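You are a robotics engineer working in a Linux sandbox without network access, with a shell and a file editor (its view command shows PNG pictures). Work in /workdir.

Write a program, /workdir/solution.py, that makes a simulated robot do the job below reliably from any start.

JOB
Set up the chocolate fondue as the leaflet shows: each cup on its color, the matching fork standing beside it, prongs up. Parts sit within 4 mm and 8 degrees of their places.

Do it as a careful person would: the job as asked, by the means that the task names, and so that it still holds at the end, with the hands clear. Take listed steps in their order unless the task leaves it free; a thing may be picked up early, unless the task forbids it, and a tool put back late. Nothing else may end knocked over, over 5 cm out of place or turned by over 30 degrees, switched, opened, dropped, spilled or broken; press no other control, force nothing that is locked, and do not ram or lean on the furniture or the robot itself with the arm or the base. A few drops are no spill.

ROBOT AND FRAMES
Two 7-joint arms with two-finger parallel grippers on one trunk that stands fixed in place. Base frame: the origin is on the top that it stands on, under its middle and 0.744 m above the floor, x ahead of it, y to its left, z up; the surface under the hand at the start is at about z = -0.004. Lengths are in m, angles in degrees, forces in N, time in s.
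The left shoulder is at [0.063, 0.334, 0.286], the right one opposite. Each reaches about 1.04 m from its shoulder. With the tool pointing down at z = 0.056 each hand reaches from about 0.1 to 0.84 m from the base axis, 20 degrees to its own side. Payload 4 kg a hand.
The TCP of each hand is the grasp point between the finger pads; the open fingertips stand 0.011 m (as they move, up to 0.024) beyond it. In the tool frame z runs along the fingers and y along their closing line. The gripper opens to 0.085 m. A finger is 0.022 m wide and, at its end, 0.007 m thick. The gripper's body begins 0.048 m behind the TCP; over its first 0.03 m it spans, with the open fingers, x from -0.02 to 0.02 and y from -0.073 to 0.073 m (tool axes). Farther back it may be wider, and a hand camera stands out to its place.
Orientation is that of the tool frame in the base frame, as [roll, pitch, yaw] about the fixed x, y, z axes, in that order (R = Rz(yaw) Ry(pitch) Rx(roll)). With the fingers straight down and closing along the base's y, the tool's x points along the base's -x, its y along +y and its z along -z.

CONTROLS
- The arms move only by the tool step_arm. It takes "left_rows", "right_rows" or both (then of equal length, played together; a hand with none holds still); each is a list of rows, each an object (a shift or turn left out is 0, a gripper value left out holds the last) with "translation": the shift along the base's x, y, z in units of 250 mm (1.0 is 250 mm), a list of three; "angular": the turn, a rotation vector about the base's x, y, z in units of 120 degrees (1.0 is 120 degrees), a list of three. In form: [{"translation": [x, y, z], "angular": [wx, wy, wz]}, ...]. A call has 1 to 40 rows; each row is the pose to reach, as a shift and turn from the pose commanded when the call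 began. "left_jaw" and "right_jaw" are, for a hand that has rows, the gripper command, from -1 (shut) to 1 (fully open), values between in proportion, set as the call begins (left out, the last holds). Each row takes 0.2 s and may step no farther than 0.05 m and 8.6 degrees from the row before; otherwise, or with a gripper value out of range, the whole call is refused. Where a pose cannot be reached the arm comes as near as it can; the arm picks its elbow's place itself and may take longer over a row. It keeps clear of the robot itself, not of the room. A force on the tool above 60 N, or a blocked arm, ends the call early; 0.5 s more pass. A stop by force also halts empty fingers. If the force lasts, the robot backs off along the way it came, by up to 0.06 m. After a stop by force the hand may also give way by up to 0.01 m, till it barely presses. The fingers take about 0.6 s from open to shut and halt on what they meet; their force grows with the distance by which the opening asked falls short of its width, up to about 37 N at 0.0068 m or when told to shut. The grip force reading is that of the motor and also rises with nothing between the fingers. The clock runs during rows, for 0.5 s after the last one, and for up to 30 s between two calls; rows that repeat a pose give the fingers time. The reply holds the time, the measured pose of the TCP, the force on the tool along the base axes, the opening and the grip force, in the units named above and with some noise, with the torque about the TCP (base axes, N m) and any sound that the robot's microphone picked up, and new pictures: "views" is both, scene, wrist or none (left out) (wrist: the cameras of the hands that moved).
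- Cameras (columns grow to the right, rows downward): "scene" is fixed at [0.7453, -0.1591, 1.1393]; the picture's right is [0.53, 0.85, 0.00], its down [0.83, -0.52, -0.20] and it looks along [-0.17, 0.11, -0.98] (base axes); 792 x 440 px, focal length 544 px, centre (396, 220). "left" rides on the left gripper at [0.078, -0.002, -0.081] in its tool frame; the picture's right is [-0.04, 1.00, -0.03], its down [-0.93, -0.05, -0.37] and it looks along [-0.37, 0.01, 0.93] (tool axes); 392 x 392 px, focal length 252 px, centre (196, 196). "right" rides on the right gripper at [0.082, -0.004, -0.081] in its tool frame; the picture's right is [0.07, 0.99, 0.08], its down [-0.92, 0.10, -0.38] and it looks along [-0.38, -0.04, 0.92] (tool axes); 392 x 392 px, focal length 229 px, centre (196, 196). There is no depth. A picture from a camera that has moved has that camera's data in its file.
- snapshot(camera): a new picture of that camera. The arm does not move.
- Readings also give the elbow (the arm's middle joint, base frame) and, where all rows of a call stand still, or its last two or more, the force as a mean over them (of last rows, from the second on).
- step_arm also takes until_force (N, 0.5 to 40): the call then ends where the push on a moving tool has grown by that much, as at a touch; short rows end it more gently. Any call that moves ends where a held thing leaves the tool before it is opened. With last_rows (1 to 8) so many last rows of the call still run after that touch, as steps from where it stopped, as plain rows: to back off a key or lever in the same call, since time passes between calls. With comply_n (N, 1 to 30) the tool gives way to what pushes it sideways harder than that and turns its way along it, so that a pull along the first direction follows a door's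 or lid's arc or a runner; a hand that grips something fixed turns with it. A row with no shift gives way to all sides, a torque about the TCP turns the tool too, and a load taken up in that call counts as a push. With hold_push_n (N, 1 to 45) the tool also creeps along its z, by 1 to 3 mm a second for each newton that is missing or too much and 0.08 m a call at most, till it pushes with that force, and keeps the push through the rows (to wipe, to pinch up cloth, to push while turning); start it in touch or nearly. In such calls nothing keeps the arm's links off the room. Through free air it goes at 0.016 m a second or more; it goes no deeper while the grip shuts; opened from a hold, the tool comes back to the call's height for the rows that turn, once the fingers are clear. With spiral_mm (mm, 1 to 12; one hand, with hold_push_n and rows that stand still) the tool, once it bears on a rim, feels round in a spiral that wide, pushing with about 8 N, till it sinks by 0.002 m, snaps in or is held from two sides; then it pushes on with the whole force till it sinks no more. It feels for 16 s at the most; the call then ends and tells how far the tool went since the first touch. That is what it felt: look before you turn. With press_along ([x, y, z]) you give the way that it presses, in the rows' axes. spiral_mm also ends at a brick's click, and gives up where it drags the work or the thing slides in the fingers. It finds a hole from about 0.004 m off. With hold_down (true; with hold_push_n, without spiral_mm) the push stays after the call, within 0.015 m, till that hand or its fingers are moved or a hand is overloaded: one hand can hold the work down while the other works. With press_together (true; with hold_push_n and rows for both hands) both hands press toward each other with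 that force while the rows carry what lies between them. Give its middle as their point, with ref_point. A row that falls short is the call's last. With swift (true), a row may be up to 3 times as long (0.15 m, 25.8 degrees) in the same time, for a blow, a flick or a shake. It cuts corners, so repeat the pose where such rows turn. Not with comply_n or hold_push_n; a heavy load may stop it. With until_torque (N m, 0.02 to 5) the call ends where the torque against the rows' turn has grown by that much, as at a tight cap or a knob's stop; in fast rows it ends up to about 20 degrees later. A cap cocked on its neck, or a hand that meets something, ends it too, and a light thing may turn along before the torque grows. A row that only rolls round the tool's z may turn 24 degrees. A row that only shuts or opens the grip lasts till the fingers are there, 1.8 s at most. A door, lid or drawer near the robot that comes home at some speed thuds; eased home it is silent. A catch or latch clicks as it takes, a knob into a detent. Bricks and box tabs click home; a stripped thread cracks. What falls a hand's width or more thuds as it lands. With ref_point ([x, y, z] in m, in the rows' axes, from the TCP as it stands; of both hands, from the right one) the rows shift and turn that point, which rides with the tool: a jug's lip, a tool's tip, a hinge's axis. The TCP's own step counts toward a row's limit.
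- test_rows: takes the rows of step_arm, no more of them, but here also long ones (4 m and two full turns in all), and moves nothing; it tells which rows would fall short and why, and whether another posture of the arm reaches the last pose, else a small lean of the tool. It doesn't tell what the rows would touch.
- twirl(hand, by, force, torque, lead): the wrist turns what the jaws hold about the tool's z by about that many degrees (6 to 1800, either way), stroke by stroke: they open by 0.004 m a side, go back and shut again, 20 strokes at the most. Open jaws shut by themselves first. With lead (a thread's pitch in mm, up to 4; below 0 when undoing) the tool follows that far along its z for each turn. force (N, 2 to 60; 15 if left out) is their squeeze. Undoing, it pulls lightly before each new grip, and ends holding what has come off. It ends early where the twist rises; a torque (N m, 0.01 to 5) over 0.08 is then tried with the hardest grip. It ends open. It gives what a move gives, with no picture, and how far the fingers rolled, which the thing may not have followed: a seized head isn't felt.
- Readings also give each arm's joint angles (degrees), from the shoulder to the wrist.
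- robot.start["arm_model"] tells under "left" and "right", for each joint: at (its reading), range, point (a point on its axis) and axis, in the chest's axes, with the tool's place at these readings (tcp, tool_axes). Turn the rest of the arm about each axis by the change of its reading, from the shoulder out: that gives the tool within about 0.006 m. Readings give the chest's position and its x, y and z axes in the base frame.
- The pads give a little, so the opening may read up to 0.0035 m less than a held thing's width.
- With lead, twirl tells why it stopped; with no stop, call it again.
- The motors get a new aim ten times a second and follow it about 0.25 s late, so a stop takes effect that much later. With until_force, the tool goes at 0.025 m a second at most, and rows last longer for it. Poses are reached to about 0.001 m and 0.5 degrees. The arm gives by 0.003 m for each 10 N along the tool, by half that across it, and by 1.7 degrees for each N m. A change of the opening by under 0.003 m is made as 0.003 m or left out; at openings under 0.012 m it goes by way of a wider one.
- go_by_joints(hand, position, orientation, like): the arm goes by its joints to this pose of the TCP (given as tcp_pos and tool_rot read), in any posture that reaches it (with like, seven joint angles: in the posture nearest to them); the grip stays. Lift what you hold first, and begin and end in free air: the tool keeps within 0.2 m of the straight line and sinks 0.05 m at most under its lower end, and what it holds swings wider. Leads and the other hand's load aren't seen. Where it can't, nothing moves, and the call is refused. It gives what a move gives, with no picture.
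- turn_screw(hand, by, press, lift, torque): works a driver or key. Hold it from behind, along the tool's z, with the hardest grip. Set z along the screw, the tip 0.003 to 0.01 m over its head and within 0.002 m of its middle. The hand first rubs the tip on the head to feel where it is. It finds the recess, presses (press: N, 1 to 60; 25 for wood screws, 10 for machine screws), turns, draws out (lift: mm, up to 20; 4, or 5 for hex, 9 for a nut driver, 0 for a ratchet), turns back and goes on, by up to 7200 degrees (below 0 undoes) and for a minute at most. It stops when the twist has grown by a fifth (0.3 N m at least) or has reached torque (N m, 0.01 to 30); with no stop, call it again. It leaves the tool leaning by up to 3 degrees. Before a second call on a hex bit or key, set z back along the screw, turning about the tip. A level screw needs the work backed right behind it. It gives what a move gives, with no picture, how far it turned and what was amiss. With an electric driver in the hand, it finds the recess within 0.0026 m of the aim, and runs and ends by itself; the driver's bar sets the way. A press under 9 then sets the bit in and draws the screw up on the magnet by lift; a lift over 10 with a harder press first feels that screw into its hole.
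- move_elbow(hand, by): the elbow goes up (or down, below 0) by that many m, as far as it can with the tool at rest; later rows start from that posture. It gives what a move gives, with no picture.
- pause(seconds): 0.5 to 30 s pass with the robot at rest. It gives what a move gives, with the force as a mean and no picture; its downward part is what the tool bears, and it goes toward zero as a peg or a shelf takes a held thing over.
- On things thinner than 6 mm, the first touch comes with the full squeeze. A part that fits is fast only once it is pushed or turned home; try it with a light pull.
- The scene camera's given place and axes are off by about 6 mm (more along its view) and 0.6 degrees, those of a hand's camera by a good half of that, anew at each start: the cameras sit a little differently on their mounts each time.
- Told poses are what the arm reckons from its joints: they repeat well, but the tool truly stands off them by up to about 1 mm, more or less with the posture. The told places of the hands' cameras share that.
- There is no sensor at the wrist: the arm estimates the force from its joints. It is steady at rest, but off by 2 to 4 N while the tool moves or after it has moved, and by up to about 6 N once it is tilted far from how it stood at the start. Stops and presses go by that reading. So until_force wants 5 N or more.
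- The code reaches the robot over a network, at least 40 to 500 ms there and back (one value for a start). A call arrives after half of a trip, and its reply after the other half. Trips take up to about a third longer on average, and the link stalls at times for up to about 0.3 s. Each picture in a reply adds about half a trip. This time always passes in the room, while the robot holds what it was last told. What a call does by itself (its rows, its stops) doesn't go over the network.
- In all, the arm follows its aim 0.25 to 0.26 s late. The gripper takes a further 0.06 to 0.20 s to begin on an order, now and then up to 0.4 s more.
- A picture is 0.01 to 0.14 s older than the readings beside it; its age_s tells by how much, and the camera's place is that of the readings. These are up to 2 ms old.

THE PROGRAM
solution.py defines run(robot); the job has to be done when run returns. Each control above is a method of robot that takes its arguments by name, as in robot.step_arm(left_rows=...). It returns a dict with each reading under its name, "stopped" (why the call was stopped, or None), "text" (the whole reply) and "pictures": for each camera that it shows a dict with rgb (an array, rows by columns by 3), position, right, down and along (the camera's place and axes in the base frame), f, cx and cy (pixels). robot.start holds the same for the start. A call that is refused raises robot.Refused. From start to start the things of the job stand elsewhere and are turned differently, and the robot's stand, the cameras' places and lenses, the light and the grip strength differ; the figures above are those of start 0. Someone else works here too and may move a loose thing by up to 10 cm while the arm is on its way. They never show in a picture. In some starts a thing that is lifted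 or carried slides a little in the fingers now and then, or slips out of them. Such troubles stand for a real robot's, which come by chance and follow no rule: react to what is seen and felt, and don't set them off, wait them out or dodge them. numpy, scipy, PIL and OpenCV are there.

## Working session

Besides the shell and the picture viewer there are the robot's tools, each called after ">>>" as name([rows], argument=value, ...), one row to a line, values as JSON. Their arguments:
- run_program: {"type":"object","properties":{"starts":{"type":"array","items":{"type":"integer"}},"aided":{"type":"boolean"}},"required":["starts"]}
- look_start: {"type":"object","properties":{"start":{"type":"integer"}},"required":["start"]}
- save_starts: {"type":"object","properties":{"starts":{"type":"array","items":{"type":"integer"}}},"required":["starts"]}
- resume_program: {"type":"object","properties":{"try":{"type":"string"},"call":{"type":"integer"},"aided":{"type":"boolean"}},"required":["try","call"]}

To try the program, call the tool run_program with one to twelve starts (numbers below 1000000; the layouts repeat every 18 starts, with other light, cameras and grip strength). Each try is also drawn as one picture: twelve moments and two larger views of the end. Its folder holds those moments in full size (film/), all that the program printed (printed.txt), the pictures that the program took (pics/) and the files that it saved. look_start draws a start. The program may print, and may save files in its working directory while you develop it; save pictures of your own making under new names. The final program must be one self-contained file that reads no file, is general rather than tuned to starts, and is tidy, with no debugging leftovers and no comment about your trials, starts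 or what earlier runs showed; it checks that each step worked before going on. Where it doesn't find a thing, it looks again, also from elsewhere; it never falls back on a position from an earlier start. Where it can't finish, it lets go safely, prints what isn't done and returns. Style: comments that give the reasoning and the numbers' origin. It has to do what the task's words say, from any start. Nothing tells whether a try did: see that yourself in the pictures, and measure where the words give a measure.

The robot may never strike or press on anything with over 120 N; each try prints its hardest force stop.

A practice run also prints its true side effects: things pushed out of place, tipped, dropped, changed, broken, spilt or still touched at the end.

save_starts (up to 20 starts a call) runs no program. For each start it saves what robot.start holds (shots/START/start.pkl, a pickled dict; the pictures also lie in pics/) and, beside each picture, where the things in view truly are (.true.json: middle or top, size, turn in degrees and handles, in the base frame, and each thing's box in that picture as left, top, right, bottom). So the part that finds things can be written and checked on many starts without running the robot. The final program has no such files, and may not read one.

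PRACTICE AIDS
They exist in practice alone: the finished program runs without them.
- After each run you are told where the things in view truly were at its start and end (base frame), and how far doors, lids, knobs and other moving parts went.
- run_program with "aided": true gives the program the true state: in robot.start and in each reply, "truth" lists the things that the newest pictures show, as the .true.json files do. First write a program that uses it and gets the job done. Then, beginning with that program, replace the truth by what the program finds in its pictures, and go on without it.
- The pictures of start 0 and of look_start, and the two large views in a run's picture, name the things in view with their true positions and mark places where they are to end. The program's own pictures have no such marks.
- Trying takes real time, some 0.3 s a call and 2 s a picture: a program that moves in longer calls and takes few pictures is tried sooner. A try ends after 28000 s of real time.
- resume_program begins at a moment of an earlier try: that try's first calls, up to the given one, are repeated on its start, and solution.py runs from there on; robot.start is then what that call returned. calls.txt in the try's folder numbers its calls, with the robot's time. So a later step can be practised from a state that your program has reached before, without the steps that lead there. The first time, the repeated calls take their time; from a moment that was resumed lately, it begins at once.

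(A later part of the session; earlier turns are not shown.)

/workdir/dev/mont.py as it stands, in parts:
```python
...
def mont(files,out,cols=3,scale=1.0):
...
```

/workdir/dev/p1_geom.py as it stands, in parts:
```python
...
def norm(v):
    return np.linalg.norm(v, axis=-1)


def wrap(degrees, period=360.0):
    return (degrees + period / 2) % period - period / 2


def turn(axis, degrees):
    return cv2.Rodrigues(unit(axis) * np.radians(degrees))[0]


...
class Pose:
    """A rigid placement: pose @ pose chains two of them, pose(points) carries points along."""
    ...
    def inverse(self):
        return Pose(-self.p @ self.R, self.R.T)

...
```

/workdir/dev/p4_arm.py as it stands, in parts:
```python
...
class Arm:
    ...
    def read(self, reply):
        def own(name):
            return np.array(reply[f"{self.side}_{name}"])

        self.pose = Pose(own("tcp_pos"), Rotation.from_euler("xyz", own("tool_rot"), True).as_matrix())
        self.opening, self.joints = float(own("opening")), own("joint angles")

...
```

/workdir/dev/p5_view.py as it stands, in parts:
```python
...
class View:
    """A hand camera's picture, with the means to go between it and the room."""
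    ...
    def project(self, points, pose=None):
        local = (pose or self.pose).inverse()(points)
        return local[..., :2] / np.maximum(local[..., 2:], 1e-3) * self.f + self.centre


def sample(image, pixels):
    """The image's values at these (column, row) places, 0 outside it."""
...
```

>>> run_program(starts=[91,92], aided=true)

```text
start 91: the program ran to its end; ended at 106 s after 50 calls; force stops 0; side effects: none; picture: runs/012_start91/film.png
truly, at the start (base frame, m): fondue board middle [0.437, 0.044, 0.004], turned 102.0 degrees; candle holder middle [0.599, 0.212, 0.001], turned 126.0 degrees; tea light middle [0.474, 0.383, 0.004], turned -114.0 degrees; stand post middle [0.475, 0.428, 0.036], turned -134.0 degrees; stand post middle [0.437, 0.417, 0.036], turned -7.0 degrees; stand post middle [0.464, 0.466, 0.036], turned 149.0 degrees; stand post middle [0.404, 0.442, 0.036], turned 139.0 degrees; pot rest middle [0.334, 0.405, 0.008], turned -74.0 degrees; fondue pot middle [0.369, 0.293, 0.026], turned 133.0 degrees; red dipping cup middle [0.562, 0.402, 0.014], turned 22.0 degrees; red fondue fork middle [0.548, -0.313, 0.003], turned -88.0 degrees; orange dipping cup middle [0.695, -0.296, 0.014], turned -35.0 degrees; orange fondue fork middle [0.551, -0.194, 0.003], turned 91.0 degrees; yellow dipping cup middle [0.515, 0.485, 0.014], turned -169.0 degrees; yellow fondue fork middle [0.552, -0.39, 0.003], turned -88.0 degrees; green dipping cup middle [0.7, -0.37, 0.014], turned -14.0 degrees
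truly, at the end (base frame, m): fondue board middle [0.437, 0.044, 0.004], turned 102.0 degrees; candle holder middle [0.599, 0.212, 0.001], turned 126.0 degrees; tea light middle [0.474, 0.383, 0.004], turned -114.0 degrees; stand post middle [0.475, 0.428, 0.036], turned -134.0 degrees; stand post middle [0.437, 0.417, 0.036], turned -7.0 degrees; stand post middle [0.464, 0.466, 0.036], turned 149.0 degrees; stand post middle [0.404, 0.442, 0.036], turned 139.0 degrees; pot rest middle [0.334, 0.405, 0.008], turned -74.0 degrees; fondue pot middle [0.369, 0.293, 0.026], turned 133.0 degrees; red dipping cup middle [0.562, 0.402, 0.014], turned 22.0 degrees; red fondue fork middle [0.548, -0.313, 0.003], turned -88.0 degrees; orange dipping cup middle [0.695, -0.296, 0.014], turned -35.0 degrees; orange fondue fork middle [0.551, -0.194, 0.003], turned 91.0 degrees; yellow dipping cup middle [0.515, 0.485, 0.014], turned -169.0 degrees; yellow fondue fork middle [0.552, -0.39, 0.003], turned -88.0 degrees; green dipping cup middle [0.7, -0.37, 0.014], turned -14.0 degrees
left survey 0.0 [-24.  -3.  -0. 124.   0.  48.  -0.] [ 3. -0.  3.  0.  0.  0. -0.] [-0.3 -0.1 -0.1]
left survey 0.0 [-16.  21.   0.  94.   0.  53.  -0.] [-0.  0.  0. -0. -0.  0.  1.] [ 0.  -0.7 -0.4]
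left survey 0.0 [ 8. 19.  0. 97.  0. 52. -0.] [-0. -0. -0.  0.  0. -0.  0.] [-0.4 -0.1  0.3]
left survey 0.0 [ 13.  -7.  -0. 127.   0.  48.  -0.] [-4.  0. -3.  0. -1. -0.  1.] [-0.4  0.2 -0.2]
left survey 0.0 [35. 18. -0. 98.  0. 52. -0.] [-1.  0. -1.  0.  0. -0. -0.] [-0.5 -0.9 -0.6]
left cal 0.0 [ 24.  37.   0.  82. -11.  68. 127.] [-2. -0. -3.  0.  2. -1. -1.] [-0.2 -0.3 -0. ]
left cal 0.0 [48. 35.  0. 84. 14. 69. 54.] [-0.  0. -0. -0.  0.  0. -0.] [0.1 0.1 0.1]
left cal 2.0 [ 37.  17.   0. 116.   0.  36.  -0.] [ 0. -0.  1.  0. -0. -0.  1.] [ 0.2 -0.1  0.1]
left cal 0.0 [37. 42. -0. 70.  0. 83. -0.] [ 1.  0.  1. -0. -1.  0.  1.] [0.6 0.4 0.1]
left cal 0.0 [ 27.  35.   0.  84. -14.  69. -54.] [ 0.  0.  1. -0. -0.  0.  0.] [ 0.2  0.4 -0. ]
left cal 0.0 [  50.   37.   -0.   82.   11.   68. -127.] [ 1. -0.  2.  0. -1. -0.  1.] [ 0.1 -0.4 -0.4]
right survey 0.0 [-24.  -3.   0. 124.  -0.  48.  -0.] [ 4. -0.  4.  0.  0. -0.  0.] [-0.   0.1  0.2]
right survey 0.0 [-16.  21.   0.  94.  -0.  53.  -0.] [ 1.  0.  2. -0. -1.  0.  1.] [0.6 0.6 0.1]
right survey 0.0 [ 8. 19.  0. 97. -0. 52. -0.] [-1.  0. -1.  0.  0. -0. -0.] [-0.3  0.1 -0.1]
right survey 0.0 [ 13.  -7.  -0. 127.  -0.  48.  -0.] [-5. -0. -4.  0. -1. -0.  2.] [-0.5 -0.1 -0. ]
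right survey 0.0 [35. 18.  0. 98. -0. 52. -0.] [-1.  0. -1. -0.  1.  0. -1.] [ 0.2  0.6 -0. ]
right cal 0.0 [  56.   44.   -0.   67.   11.   75. -125.] [ 1. -0.  2.  0. -1. -0.  1.] [ 0.1 -0.2  0.3]
right cal 0.0 [ 35.  42.  -0.  70. -13.  75. -56.] [-1.  0. -1. -0.  1.  0. -0.] [-0.2  0.3 -0.2]
right cal 1.3 [ 45.  19.   0. 118.  -0.  24.  -0.] [-0. -0. -0.  0.  0. -0. -0.] [0.2 0.2 0.4]
right cal 0.0 [45. 51.  0. 53. -0. 91. -0.] [ 0. -0.  0.  0. -0. -0.  0.] [ 0.3  0.3 -0.1]
right cal 0.0 [54. 42. -0. 70. 13. 75. 56.] [-1.  0. -1. -0.  1.  0. -1.] [ 0.4  0.2 -0.2]
right cal 0.0 [ 33.  44.  -0.  67. -11.  75. 125.] [-2. -0. -3.  0.  2. -1. -1.] [-0.3  0.2  0.1]

start 92: the program ran to its end; ended at 107 s after 50 calls; force stops 0; side effects: none; picture: runs/012_start92/film.png
truly, at the start (base frame, m): fondue board middle [0.465, 0.021, 0.008], turned 86.0 degrees; candle holder middle [0.553, 0.275, 0.008], turned -102.0 degrees; tea light middle [0.545, 0.355, 0.008], turned -70.0 degrees; stand post middle [0.571, 0.413, 0.04], turned -120.0 degrees; stand post middle [0.506, 0.404, 0.04], turned -50.0 degrees; stand post middle [0.572, 0.453, 0.04], turned 133.0 degrees; stand post middle [0.53, 0.476, 0.04], turned 171.0 degrees; pot rest middle [0.422, 0.426, 0.011], turned -173.0 degrees; fondue pot middle [0.442, 0.31, 0.03], turned -91.0 degrees; red dipping cup middle [0.624, 0.369, 0.017], turned -58.0 degrees; red fondue fork middle [0.469, -0.326, 0.006], turned -93.0 degrees; orange dipping cup middle [0.64, -0.305, 0.018], turned 143.0 degrees; orange fondue fork middle [0.467, -0.213, 0.006], turned -92.0 degrees; yellow dipping cup middle [0.641, 0.44, 0.017], turned -14.0 degrees; yellow fondue fork middle [0.465, -0.406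, 0.006], turned -93.0 degrees; green dipping cup middle [0.641, -0.39, 0.018], turned -39.0 degrees
truly, at the end (base frame, m): fondue board middle [0.465, 0.021, 0.008], turned 86.0 degrees; candle holder middle [0.553, 0.275, 0.008], turned -102.0 degrees; tea light middle [0.545, 0.355, 0.008], turned -70.0 degrees; stand post middle [0.571, 0.413, 0.04], turned -120.0 degrees; stand post middle [0.506, 0.404, 0.04], turned -50.0 degrees; stand post middle [0.572, 0.453, 0.04], turned 133.0 degrees; stand post middle [0.53, 0.476, 0.04], turned 171.0 degrees; pot rest middle [0.422, 0.426, 0.011], turned -173.0 degrees; fondue pot middle [0.442, 0.31, 0.03], turned -91.0 degrees; red dipping cup middle [0.624, 0.369, 0.017], turned -58.0 degrees; red fondue fork middle [0.469, -0.326, 0.006], turned -93.0 degrees; orange dipping cup middle [0.64, -0.305, 0.018], turned 143.0 degrees; orange fondue fork middle [0.467, -0.213, 0.006], turned -92.0 degrees; yellow dipping cup middle [0.641, 0.44, 0.017], turned -14.0 degrees; yellow fondue fork middle [0.465, -0.406, 0.006], turned -93.0 degrees; green dipping cup middle [0.641, -0.39, 0.018], turned -39.0 degrees
left survey 0.0 [-24.  -3.   0. 124.   0.  48.   0.] [ 3. -0.  3.  0. -0.  0.  0.] [-0.2 -0.2  0.3]
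left survey 0.0 [-16.  21.  -0.  94.   0.  53.   0.] [ 0.  0.  1. -0. -0.  0.  0.] [ 0.4 -0.3  0.1]
left survey 0.0 [ 8. 19.  0. 97.  0. 52.  0.] [-0.  0.  0. -0.  0.  0. -0.] [-0.3  0.4 -0. ]
left survey 0.0 [ 13.  -7.   0. 127.   0.  48.   0.] [-4. -0. -3.  0. -0. -0.  1.] [-0.4 -0.4 -0.2]
left survey 0.0 [35. 18. -0. 98.  0. 52.  0.] [-1.  0. -1. -0.  1.  0. -0.] [ 0.3 -0.3 -0.4]
left cal 0.0 [ 25.  41.   0.  73. -11.  73. 126.] [-2.  0. -3. -0.  2.  0. -2.] [ 0.3  0.2 -0. ]
left cal 0.0 [47. 39. -0. 75. 14. 73. 55.] [-1. -0. -1. -0.  0. -0. -0.] [ 0.2 -0.3 -0.6]
left cal 1.3 [ 37.  16.   0. 122.   0.  23.  -0.] [-0.  0. -0. -0. -0.  0. -0.] [ 0.2 -0.1 -0.2]
left cal 0.0 [37. 47.  0. 60.  0. 88.  0.] [ 0.  0.  1. -0. -1.  0.  0.] [ 0.6  0.  -0.1]
left cal 0.0 [ 27.  39.   0.  75. -14.  73. -55.] [ 0. -0.  1. -0. -1.  0.  1.] [-0.1 -0.2 -0.1]
left cal 0.0 [  49.   41.   -0.   73.   11.   73. -126.] [ 1. -0.  2.  0. -1. -0.  1.] [ 0.2  0.2 -0. ]
right survey 0.0 [-24.  -3.   0. 124.  -0.  48.   0.] [ 1. -0.  2.  0. -0. -0.  0.] [-0.1  0.1  0.2]
right survey 0.0 [-16.  21.  -0.  94.  -0.  53.   0.] [-1.  0. -1. -0.  0.  0. -1.] [-0.4  0.7 -0.7]
right survey 0.0 [ 8. 19.  0. 97. -0. 52.  0.] [-0.  0. -0. -0.  0.  0. -0.] [0.1 0.4 0.1]
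right survey 0.0 [ 13.  -7.   0. 127.  -0.  48.   0.] [-4. -0. -3. -0. -0.  0.  1.] [-0.3  0.6  0.1]
right survey 0.0 [35. 18.  0. 98. -0. 52.  0.] [-1. -0. -1.  0.  1. -0. -1.] [-0.2  0.1 -0.2]
right cal 0.0 [  52.   45.   -0.   66.   11.   76. -125.] [ 1.  0.  2. -0. -2.  0.  2.] [-0.2 -0.2 -0.1]
right cal 0.0 [ 32.  43.   0.  69. -13.  76. -57.] [-0.  0. -0. -0.  0.  0. -0.] [ 0.4  0.1 -0.3]
right cal 1.3 [ 41.  19.   0. 117.  -0.  25.   0.] [-0. -0. -0. -0.  0.  0. -0.] [ 0.2  0.1 -0.1]
right cal 0.0 [41. 51. -0. 51. -0. 93.  0.] [ 0. -0.  1.  0. -0. -0.  0.] [-0.2  0.1 -0.4]
right cal 0.0 [50. 43.  0. 69. 13. 76. 57.] [-1. -0. -2.  0.  1. -0. -1.] [-0.5 -0.5 -0.1]
right cal 0.0 [ 29.  45.   0.  66. -11.  76. 125.] [-1.  0. -3. -1.  2.  0. -1.] [ 0.5 -0.1 -0.3]
```

```bash
cd /workdir && sed -i 's/^        print(a.side,tag.*; snap(a,tag)/        snap(a,tag)/' dev/x_collect.py && cat dev/p[1-5]_*.py dev/x_collect.py > solution.py
```

```text
(no output)
```

>>> run_program(starts=[94,96,100,101,102,106,107], aided=true)

```text
start 94: the program ran to its end; ended at 104 s after 50 calls; force stops 0; side effects: none; picture: runs/013_start94/film.png
truly, at the start (base frame, m): fondue board middle [0.564, -0.076, 0.005], turned 79.0 degrees; candle holder middle [0.572, 0.184, 0.005], turned -33.0 degrees; tea light middle [0.594, 0.231, 0.005], turned -54.0 degrees; stand post middle [0.624, 0.291, 0.036], turned -76.0 degrees; stand post middle [0.586, 0.301, 0.036], turned 121.0 degrees; stand post middle [0.635, 0.328, 0.036], turned -114.0 degrees; stand post middle [0.597, 0.339, 0.036], turned -82.0 degrees; pot rest middle [0.486, 0.344, 0.008], turned -99.0 degrees; fondue pot middle [0.459, 0.241, 0.026], turned -123.0 degrees; red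 dipping cup middle [0.662, 0.233, 0.014], turned 67.0 degrees; red fondue fork middle [0.443, -0.421, 0.003], turned -95.0 degrees; orange dipping cup middle [0.6, -0.424, 0.015], turned -17.0 degrees; orange fondue fork middle [0.452, -0.317, 0.003], turned 87.0 degrees; yellow dipping cup middle [0.707, 0.306, 0.014], turned -166.0 degrees; yellow fondue fork middle [0.436, -0.494, 0.003], turned -95.0 degrees; green dipping cup middle [0.602, -0.484, 0.015], turned -60.0 degrees
truly, at the end (base frame, m): fondue board middle [0.564, -0.076, 0.005], turned 79.0 degrees; candle holder middle [0.572, 0.184, 0.005], turned -33.0 degrees; tea light middle [0.594, 0.231, 0.005], turned -54.0 degrees; stand post middle [0.624, 0.291, 0.036], turned -76.0 degrees; stand post middle [0.586, 0.301, 0.036], turned 121.0 degrees; stand post middle [0.635, 0.328, 0.036], turned -114.0 degrees; stand post middle [0.597, 0.339, 0.036], turned -82.0 degrees; pot rest middle [0.486, 0.344, 0.008], turned -99.0 degrees; fondue pot middle [0.459, 0.241, 0.026], turned -123.0 degrees; red dipping cup middle [0.662, 0.233, 0.014], turned 67.0 degrees; red fondue fork middle [0.443, -0.421, 0.003], turned -95.0 degrees; orange dipping cup middle [0.6, -0.424, 0.015], turned -17.0 degrees; orange fondue fork middle [0.452, -0.317, 0.003], turned 87.0 degrees; yellow dipping cup middle [0.707, 0.306, 0.014], turned -166.0 degrees; yellow fondue fork middle [0.436, -0.494, 0.003], turned -95.0 degrees; green dipping cup middle [0.602, -0.484, 0.015], turned -60.0 degrees

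start 96: the program ran to its end; ended at 115 s after 50 calls; force stops 0; side effects: none; picture: runs/013_start96/film.png
truly, at the start (base frame, m): fondue board middle [0.532, -0.087, 0.003], turned 173.0 degrees; candle holder middle [0.543, 0.17, 0.003], turned 68.0 degrees; tea light middle [0.427, 0.08, -0.001], turned 7.0 degrees; stand post middle [0.573, 0.28, 0.034], turned 56.0 degrees; stand post middle [0.508, 0.298, 0.034], turned -20.0 degrees; stand post middle [0.578, 0.342, 0.034], turned 92.0 degrees; stand post middle [0.521, 0.361, 0.034], turned -35.0 degrees; pot rest middle [0.436, 0.353, 0.006], turned -104.0 degrees; fondue pot middle [0.441, 0.236, 0.024], turned -109.0 degrees; red dipping cup middle [0.633, 0.244, 0.012], turned 130.0 degrees; red fondue fork middle [0.465, -0.415, 0.001], turned -95.0 degrees; orange dipping cup middle [0.633, -0.417, 0.012], turned 15.0 degrees; orange fondue fork middle [0.485, -0.296, 0.001], turned -95.0 degrees; yellow dipping cup middle [0.642, 0.313, 0.012], turned 155.0 degrees; yellow fondue fork middle [0.458, -0.49, 0.001], turned -95.0 degrees; green dipping cup middle [0.637, -0.483, 0.012], turned -127.0 degrees
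truly, at the end (base frame, m): fondue board middle [0.532, -0.087, 0.003], turned 173.0 degrees; candle holder middle [0.543, 0.17, 0.003], turned 68.0 degrees; tea light middle [0.427, 0.08, -0.001], turned 7.0 degrees; stand post middle [0.573, 0.28, 0.034], turned 56.0 degrees; stand post middle [0.508, 0.298, 0.034], turned -20.0 degrees; stand post middle [0.578, 0.342, 0.034], turned 92.0 degrees; stand post middle [0.521, 0.361, 0.034], turned -35.0 degrees; pot rest middle [0.436, 0.353, 0.006], turned -104.0 degrees; fondue pot middle [0.441, 0.236, 0.024], turned -109.0 degrees; red dipping cup middle [0.633, 0.244, 0.012], turned 130.0 degrees; red fondue fork middle [0.465, -0.415, 0.001], turned -95.0 degrees; orange dipping cup middle [0.633, -0.417, 0.012], turned 15.0 degrees; orange fondue fork middle [0.485, -0.296, 0.001], turned -95.0 degrees; yellow dipping cup middle [0.642, 0.313, 0.012], turned 155.0 degrees; yellow fondue fork middle [0.458, -0.49, 0.001], turned -95.0 degrees; green dipping cup middle [0.637, -0.483, 0.012], turned -127.0 degrees

start 100: the program ran to its end; ended at 106 s after 50 calls; force stops 0; side effects: none; picture: runs/013_start100/film.png
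truly, at the start (base frame, m): fondue board middle [0.439, -0.021, 0.006], turned 67.0 degrees; candle holder middle [0.581, 0.174, 0.006], turned -67.0 degrees; tea light middle [0.598, 0.273, 0.006], turned 148.0 degrees; stand post middle [0.613, 0.309, 0.037], turned 146.0 degrees; stand post middle [0.575, 0.318, 0.037], turned -136.0 degrees; stand post middle [0.623, 0.346, 0.037], turned -178.0 degrees; stand post middle [0.585, 0.356, 0.037], turned 46.0 degrees; pot rest middle [0.481, 0.358, 0.009], turned -104.0 degrees; fondue pot middle [0.481, 0.245, 0.027], turned 89.0 degrees; red dipping cup middle [0.663, 0.243, 0.015], turned -130.0 degrees; red fondue fork middle [0.401, -0.397, 0.004], turned -106.0 degrees; orange dipping cup middle [0.572, -0.432, 0.015], turned 99.0 degrees; orange fondue fork middle [0.441, -0.299, 0.004], turned 76.0 degrees; yellow dipping cup middle [0.673, 0.331, 0.015], turned 113.0 degrees; yellow fondue fork middle [0.379, -0.471, 0.004], turned -106.0 degrees; green dipping cup middle [0.535, -0.509, 0.015], turned 87.0 degrees
truly, at the end (base frame, m): fondue board middle [0.439, -0.021, 0.006], turned 67.0 degrees; candle holder middle [0.581, 0.174, 0.006], turned -67.0 degrees; tea light middle [0.598, 0.273, 0.006], turned 148.0 degrees; stand post middle [0.613, 0.309, 0.037], turned 146.0 degrees; stand post middle [0.575, 0.318, 0.037], turned -136.0 degrees; stand post middle [0.623, 0.346, 0.037], turned -178.0 degrees; stand post middle [0.585, 0.356, 0.037], turned 46.0 degrees; pot rest middle [0.481, 0.358, 0.009], turned -104.0 degrees; fondue pot middle [0.481, 0.245, 0.027], turned 89.0 degrees; red dipping cup middle [0.663, 0.243, 0.015], turned -130.0 degrees; red fondue fork middle [0.401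, -0.397, 0.004], turned -106.0 degrees; orange dipping cup middle [0.572, -0.432, 0.015], turned 99.0 degrees; orange fondue fork middle [0.441, -0.299, 0.004], turned 76.0 degrees; yellow dipping cup middle [0.673, 0.331, 0.015], turned 113.0 degrees; yellow fondue fork middle [0.379, -0.471, 0.004], turned -106.0 degrees; green dipping cup middle [0.535, -0.509, 0.015], turned 87.0 degrees

start 101: the program ran to its end; ended at 109 s after 50 calls; force stops 0; side effects: none; picture: runs/013_start101/film.png
truly, at the start (base frame, m): fondue board middle [0.473, 0.036, 0.006], turned 175.0 degrees; candle holder middle [0.538, 0.324, 0.006], turned -45.0 degrees; tea light middle [0.61, 0.227, 0.002], turned -67.0 degrees; stand post middle [0.529, 0.455, 0.039], turned 107.0 degrees; stand post middle [0.501, 0.421, 0.039], turned 109.0 degrees; stand post middle [0.522, 0.496, 0.039], turned 35.0 degrees; stand post middle [0.455, 0.489, 0.039], turned -94.0 degrees; pot rest middle [0.373, 0.436, 0.009], turned -80.0 degrees; fondue pot middle [0.42, 0.325, 0.028], turned -92.0 degrees; red dipping cup middle [0.609, 0.432, 0.016], turned -51.0 degrees; red fondue fork middle [0.453, -0.281, 0.003], turned -92.0 degrees; orange dipping cup middle [0.615, -0.276, 0.016], turned 18.0 degrees; orange fondue fork middle [0.464, -0.171, 0.003], turned 95.0 degrees; yellow dipping cup middle [0.576, 0.506, 0.016], turned 8.0 degrees; yellow fondue fork middle [0.451, -0.353, 0.003], turned -92.0 degrees; green dipping cup middle [0.615, -0.347, 0.016], turned 136.0 degrees
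truly, at the end (base frame, m): fondue board middle [0.473, 0.036, 0.006], turned 175.0 degrees; candle holder middle [0.538, 0.324, 0.006], turned -45.0 degrees; tea light middle [0.61, 0.227, 0.002], turned -67.0 degrees; stand post middle [0.529, 0.455, 0.039], turned 107.0 degrees; stand post middle [0.501, 0.421, 0.039], turned 109.0 degrees; stand post middle [0.522, 0.496, 0.039], turned 35.0 degrees; stand post middle [0.455, 0.489, 0.039], turned -94.0 degrees; pot rest middle [0.373, 0.436, 0.009], turned -80.0 degrees; fondue pot middle [0.42, 0.325, 0.028], turned -92.0 degrees; red dipping cup middle [0.609, 0.432, 0.016], turned -51.0 degrees; red fondue fork middle [0.453, -0.281, 0.003], turned -92.0 degrees; orange dipping cup middle [0.615, -0.276, 0.016], turned 18.0 degrees; orange fondue fork middle [0.464, -0.171, 0.003], turned 95.0 degrees; yellow dipping cup middle [0.576, 0.506, 0.016], turned 8.0 degrees; yellow fondue fork middle [0.451, -0.353, 0.003], turned -92.0 degrees; green dipping cup middle [0.615, -0.347, 0.016], turned 136.0 degrees

start 102: the program ran to its end; ended at 115 s after 50 calls; force stops 0; side effects: none; picture: runs/013_start102/film.png
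truly, at the start (base frame, m): fondue board middle [0.506, 0.016, 0.009], turned 97.0 degrees; candle holder middle [0.632, 0.199, 0.005], turned 154.0 degrees; tea light middle [0.516, 0.339, 0.009], turned -156.0 degrees; stand post middle [0.526, 0.389, 0.041], turned 74.0 degrees; stand post middle [0.487, 0.381, 0.041], turned 126.0 degrees; stand post middle [0.518, 0.428, 0.041], turned 74.0 degrees; stand post middle [0.465, 0.443, 0.041], turned 100.0 degrees; pot rest middle [0.397, 0.38, 0.012], turned -78.0 degrees; fondue pot middle [0.415, 0.257, 0.031], turned 127.0 degrees; red dipping cup middle [0.613, 0.359, 0.018], turned -132.0 degrees; red fondue fork middle [0.548, -0.341, 0.007], turned -79.0 degrees; orange dipping cup middle [0.69, -0.291, 0.019], turned 162.0 degrees; orange fondue fork middle [0.512, -0.214, 0.007], turned 95.0 degrees; yellow dipping cup middle [0.592, 0.432, 0.018], turned 10.0 degrees; yellow fondue fork middle [0.563, -0.422, 0.007], turned -79.0 degrees; green dipping cup middle [0.735, -0.374, 0.019], turned -106.0 degrees
truly, at the end (base frame, m): fondue board middle [0.506, 0.016, 0.009], turned 97.0 degrees; candle holder middle [0.632, 0.199, 0.005], turned 154.0 degrees; tea light middle [0.516, 0.339, 0.009], turned -156.0 degrees; stand post middle [0.526, 0.389, 0.041], turned 74.0 degrees; stand post middle [0.487, 0.381, 0.041], turned 126.0 degrees; stand post middle [0.518, 0.428, 0.041], turned 74.0 degrees; stand post middle [0.465, 0.443, 0.041], turned 100.0 degrees; pot rest middle [0.397, 0.38, 0.012], turned -78.0 degrees; fondue pot middle [0.415, 0.257, 0.031], turned 127.0 degrees; red dipping cup middle [0.613, 0.359, 0.018], turned -132.0 degrees; red fondue fork middle [0.548, -0.341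, 0.007], turned -79.0 degrees; orange dipping cup middle [0.69, -0.291, 0.019], turned 162.0 degrees; orange fondue fork middle [0.512, -0.214, 0.007], turned 95.0 degrees; yellow dipping cup middle [0.592, 0.432, 0.018], turned 10.0 degrees; yellow fondue fork middle [0.563, -0.422, 0.007], turned -79.0 degrees; green dipping cup middle [0.735, -0.374, 0.019], turned -106.0 degrees

start 106: the program ran to its end; ended at 113 s after 51 calls; force stops 0; side effects: none; picture: runs/013_start106/film.png
truly, at the start (base frame, m): fondue board middle [0.503, 0.059, 0.006], turned 84.0 degrees; candle holder middle [0.577, 0.328, 0.006], turned -65.0 degrees; tea light middle [0.596, 0.388, 0.006], turned 126.0 degrees; stand post middle [0.608, 0.423, 0.038], turned 6.0 degrees; stand post middle [0.568, 0.428, 0.038], turned 153.0 degrees; stand post middle [0.613, 0.463, 0.038], turned 21.0 degrees; stand post middle [0.549, 0.478, 0.038], turned 116.0 degrees; pot rest middle [0.466, 0.458, 0.01], turned 81.0 degrees; fondue pot middle [0.471, 0.335, 0.028], turned -134.0 degrees; red dipping cup middle [0.653, 0.376, 0.016], turned 59.0 degrees; red fondue fork middle [0.443, -0.319, 0.004], turned -95.0 degrees; orange dipping cup middle [0.622, -0.318, 0.016], turned -70.0 degrees; orange fondue fork middle [0.454, -0.202, 0.004], turned 84.0 degrees; yellow dipping cup middle [0.67, 0.455, 0.016], turned 99.0 degrees; yellow fondue fork middle [0.436, -0.4, 0.004], turned -95.0 degrees; green dipping cup middle [0.602, -0.384, 0.016], turned -161.0 degrees
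truly, at the end (base frame, m): fondue board middle [0.503, 0.059, 0.006], turned 84.0 degrees; candle holder middle [0.577, 0.328, 0.006], turned -65.0 degrees; tea light middle [0.596, 0.388, 0.006], turned 126.0 degrees; stand post middle [0.608, 0.423, 0.038], turned 6.0 degrees; stand post middle [0.568, 0.428, 0.038], turned 153.0 degrees; stand post middle [0.613, 0.463, 0.038], turned 21.0 degrees; stand post middle [0.549, 0.478, 0.038], turned 116.0 degrees; pot rest middle [0.466, 0.458, 0.01], turned 81.0 degrees; fondue pot middle [0.471, 0.335, 0.028], turned -134.0 degrees; red dipping cup middle [0.653, 0.376, 0.016], turned 59.0 degrees; red fondue fork middle [0.443, -0.319, 0.004], turned -95.0 degrees; orange dipping cup middle [0.622, -0.318, 0.016], turned -70.0 degrees; orange fondue fork middle [0.454, -0.202, 0.004], turned 84.0 degrees; yellow dipping cup middle [0.67, 0.455, 0.016], turned 99.0 degrees; yellow fondue fork middle [0.436, -0.4, 0.004], turned -95.0 degrees; green dipping cup middle [0.602, -0.384, 0.016], turned -161.0 degrees

start 107: the program ran to its end; ended at 105 s after 50 calls; force stops 0; side effects: none; picture: runs/013_start107/film.png
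truly, at the start (base frame, m): fondue board middle [0.51, 0.079, 0.003], turned 95.0 degrees; candle holder middle [0.531, 0.366, 0.003], turned -3.0 degrees; tea light middle [0.498, 0.413, 0.003], turned -8.0 degrees; stand post middle [0.499, 0.487, 0.036], turned -102.0 degrees; stand post middle [0.461, 0.472, 0.036], turned 109.0 degrees; stand post middle [0.484, 0.525, 0.036], turned -150.0 degrees; stand post middle [0.434, 0.53, 0.036], turned 87.0 degrees; pot rest middle [0.356, 0.448, 0.007], turned -69.0 degrees; fondue pot middle [0.418, 0.321, 0.025], turned -62.0 degrees; red dipping cup middle [0.58, 0.482, 0.013], turned 118.0 degrees; red fondue fork middle [0.507, -0.287, 0.001], turned -82.0 degrees; orange dipping cup middle [0.653, -0.233, 0.013], turned -106.0 degrees; orange fondue fork middle [0.481, -0.167, 0.001], turned 106.0 degrees; yellow dipping cup middle [0.547, 0.535, 0.013], turned 70.0 degrees; yellow fondue fork middle [0.518, -0.367, 0.001], turned -82.0 degrees; green dipping cup middle [0.669, -0.339, 0.013], turned -62.0 degrees
truly, at the end (base frame, m): fondue board middle [0.51, 0.079, 0.003], turned 95.0 degrees; candle holder middle [0.531, 0.366, 0.003], turned -3.0 degrees; tea light middle [0.498, 0.413, 0.003], turned -8.0 degrees; stand post middle [0.499, 0.487, 0.036], turned -102.0 degrees; stand post middle [0.461, 0.472, 0.036], turned 109.0 degrees; stand post middle [0.484, 0.525, 0.036], turned -150.0 degrees; stand post middle [0.434, 0.53, 0.036], turned 87.0 degrees; pot rest middle [0.356, 0.448, 0.007], turned -69.0 degrees; fondue pot middle [0.418, 0.321, 0.025], turned -62.0 degrees; red dipping cup middle [0.58, 0.482, 0.013], turned 118.0 degrees; red fondue fork middle [0.507, -0.287,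 0.001], turned -82.0 degrees; orange dipping cup middle [0.653, -0.233, 0.013], turned -106.0 degrees; orange fondue fork middle [0.481, -0.167, 0.001], turned 106.0 degrees; yellow dipping cup middle [0.547, 0.535, 0.013], turned 70.0 degrees; yellow fondue fork middle [0.518, -0.367, 0.001], turned -82.0 degrees; green dipping cup middle [0.669, -0.339, 0.013], turned -62.0 degrees
```

```bash
cd /workdir && cat > /tmp/m.py <<'E'
import pickle,sys,cv2,glob
sys.path.insert(0,'dev'); from mont import mont
ims=[]
for f in sorted(glob.glob('runs/01[23]_*/shots.pkl'))[:8]:
    t,S=pickle.load(open(f,'rb'))
    for k in (1,13):
        i=S[k][2]['rgb'][...,::-1].copy(); cv2.putText(i,f[9:18],(2,12),0,.4,(0,255,255)); ims.append(i)
mont(ims,'pics/m.png',4,1.0)
E
python3 /tmp/m.py
```

```text
(no output)
```

View /workdir/pics/m.png

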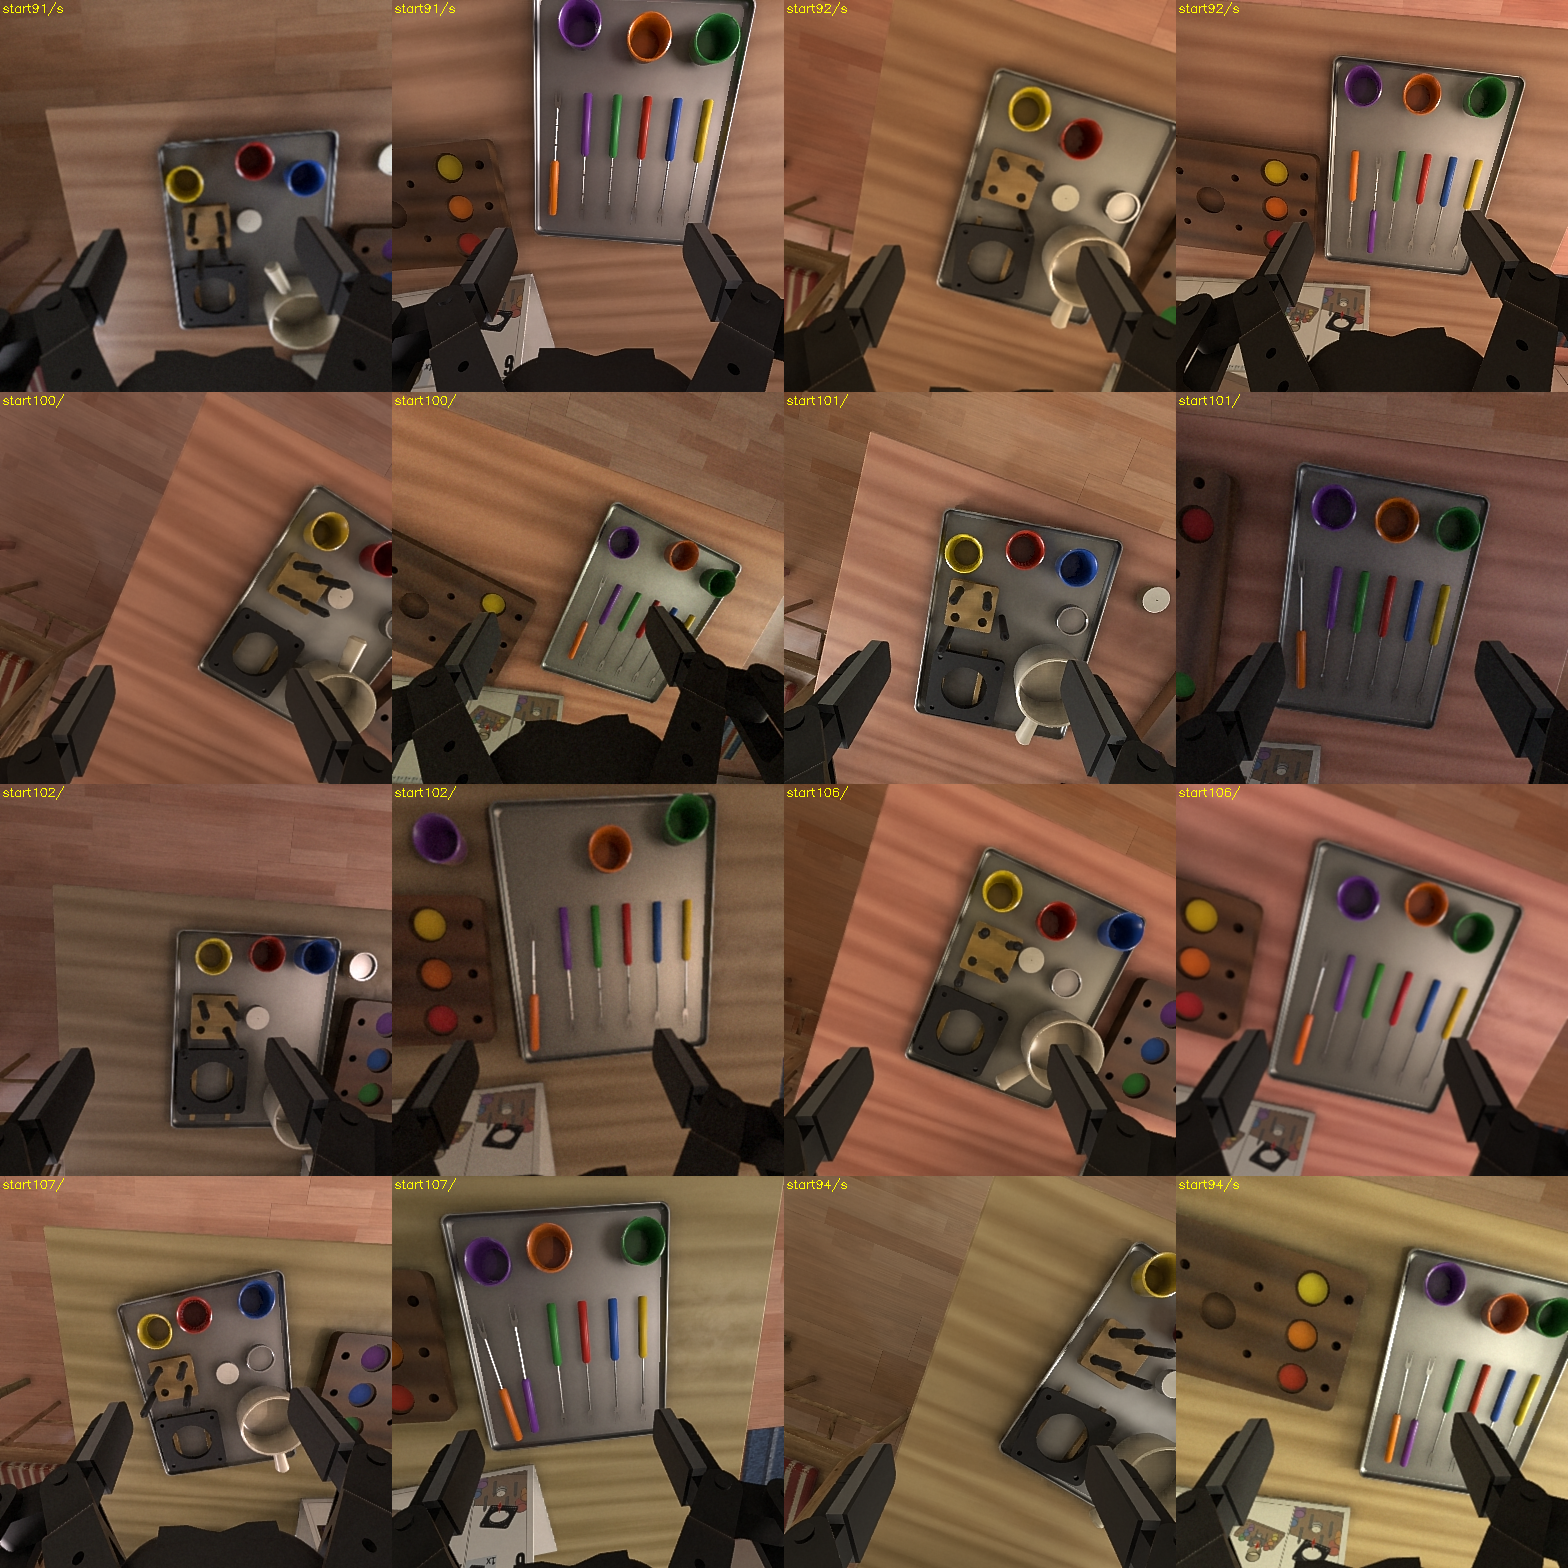

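```bash
cd /workdir && cat > dev/off.py <<'E'
import pickle,glob,sys,time
from types import SimpleNamespace as NS
for f in sorted(glob.glob('dev/p[0-9]*_*.py')): exec(compile(open(f).read(),f,'exec'))
sys.path.insert(0,'dev'); from mont import mont
np.set_printoptions(suppress=True,linewidth=200)
FILES={int(f.split('start')[1].split('/')[0]):f for f in glob.glob('runs/01[23]_*/shots.pkl')}
def load(n):
    truth,S=pickle.load(open(FILES[n],'rb'))
    arms={s:NS(side=s,mount_error=np.zeros(6)) for s in('left','right')}; V=[]; T={}
    for tag,side,pic,pose,op,tr in S:
        a=arms[side]; a.pose=Pose(*pose); a.opening=op; a.load=None; v=View(pic,a); v.tag=tag; v.raw=pic['rgb']; V.append(v)
        for t in tr or []: T[t['name']+(str(np.round(np.array(t['centre'][:2])/.02)) if 'post' in t['name'] else '')]=t
    L=[]
    for t in list(truth)+list(T.values()):
        if not any(u['name']==t['name'] and norm(np.subtract(u['centre'],t['centre']))<.005 for u in L): L.append(t)
    return arms,V,L
E
cat > /tmp/a.py <<'E'
exec(open('dev/off.py').read())
M=[]
for n in range(37):
    st=pickle.load(open(f'shots/{n}/start.pkl','rb'))
    for s in('left','right'):
        T=Pose(st[s+'_tcp_pos'],Rotation.from_euler('xyz',st[s+'_tool_rot'],True).as_matrix()); p=st['pictures'][s]
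        M.append([*T.inverse()(p['position'])*1000,*np.degrees(np.arcsin((T.R.T@p['along'])[:2])),p['f']])
M=np.array(M); print(M.min(0).round(),M.max(0).round())
for n in sorted(FILES):
    arms,V,T=load(n); b=T[0]; s=b['size'][0]/.36; B=Pose([*b['centre'][:2],b['foot_top_z'][1]],turn(Z,b['yaw']))
    if n==91: print([(t['name'],t['size']) for t in T[16:]])
    P=B(np.array([[x*.1116,y*.064,-.006] for x in(-1,1) for y in(1,0,-1)]+[[.06,0,0]])*s)
    for side in arms:
        C=[[] for _ in P]
        for v in V:
            if v.arm.side==side:
                uv=v.project(P); ok=sample(v.free,uv); c=sample(v.rgb,uv)
                for i in np.flatnonzero(ok): C[i].append(c[i])
        c=np.array([np.median(x,0) for x in C],np.float32); h=cv2.cvtColor(c[None],cv2.COLOR_RGB2HSV)[0]
        print(n,side[0],' '.join('%4d/%2d/%3d'%(wrap(a) if a>330 else a,b*100,c) for a,b,c in h),'medV',[int(np.median(v.rgb.max(2)[v.free>0])) for v in V if v.arm.side==side][::3])
E
python3 /tmp/a.py
```

```text
[ 73.  -7. -87. -30.  -4. 207.] [ 86.   6. -80. -21.   4. 262.]
[]
91 l    0/79/ 72   21/84/105   44/87/123  120/61/ 57  219/72/ 85  276/63/ 76   21/46/ 51 medV [88, 73, 60, 63]
91 r    5/78/114   22/84/144   43/81/153  119/49/ 71  224/65/109  285/57/ 86   21/49/ 73 medV [137, 119, 73, 91]
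92 l    7/84/163   23/91/181   44/93/169  109/64/ 90  218/59/ 97  306/53/ 83   28/60/ 86 medV [127, 115, 99, 95]
92 r    3/81/140   20/88/173   42/90/176  109/64/ 89  217/64/103  296/55/ 88   23/58/ 75 medV [149, 122, 86, 102]
94 l    8/78/127   26/84/142   49/81/151  120/53/ 90  220/64/ 95  289/53/ 76   29/48/ 69 medV [115, 112, 93, 107]
94 r   11/81/145   28/83/177   52/81/180  118/52/ 92  219/62/108  294/47/ 81   32/50/ 84 medV [177, 164, 93, 108]
96 l    0/70/127   21/78/141   45/79/148  113/57/ 98  216/65/110  278/52/ 97   23/44/ 80 medV [99, 93, 88, 88]
96 r    2/76/105   22/83/128   46/86/129  117/58/ 76  219/70/ 91  278/58/ 77   21/42/ 54 medV [121, 99, 65, 64]
100 l    2/74/107   20/81/139   42/80/146  110/56/ 72  219/61/ 83  290/52/ 71   21/51/ 71 medV [109, 108, 108, 94]
100 r    4/78/115   23/85/143   47/86/145  114/62/ 80  216/67/ 92  286/56/ 79   28/51/ 70 medV [124, 106, 83, 79]
101 l    1/77/113   22/86/143   45/88/147  114/61/ 84  218/68/ 97  279/56/ 87   21/47/ 68 medV [129, 96, 86, 79]
101 r   -2/78/ 85   20/85/108   44/89/110  120/60/ 58  218/77/ 81  271/62/ 75   16/40/ 47 medV [117, 85, 62, 54]
102 l    0/74/ 89   18/79/136   41/79/166  112/55/ 67  219/64/ 87  287/55/ 81   19/48/ 61 medV [96, 75, 78, 86]
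102 r    1/76/116   18/82/146   39/83/151  105/62/ 72  215/61/ 75  295/56/ 69   20/57/ 58 medV [140, 103, 73, 87]
106 l    2/77/170   21/86/199   43/91/182  110/64/ 82  217/68/ 99  289/58/ 87   25/53/ 72 medV [131, 118, 124, 115]
106 r    0/75/125   19/83/160   43/87/155  112/63/ 82  218/69/103  281/59/ 90   18/49/ 67 medV [143, 122, 81, 89]
107 l    8/82/115   24/84/157   46/81/168  121/49/ 84  225/63/111  293/54/ 90   23/44/ 74 medV [114, 100, 96, 90]
107 r    7/77/112   24/82/139   46/81/144  122/54/ 76  222/65/ 94  287/56/ 75   26/52/ 66 medV [149, 133, 75, 86]
```

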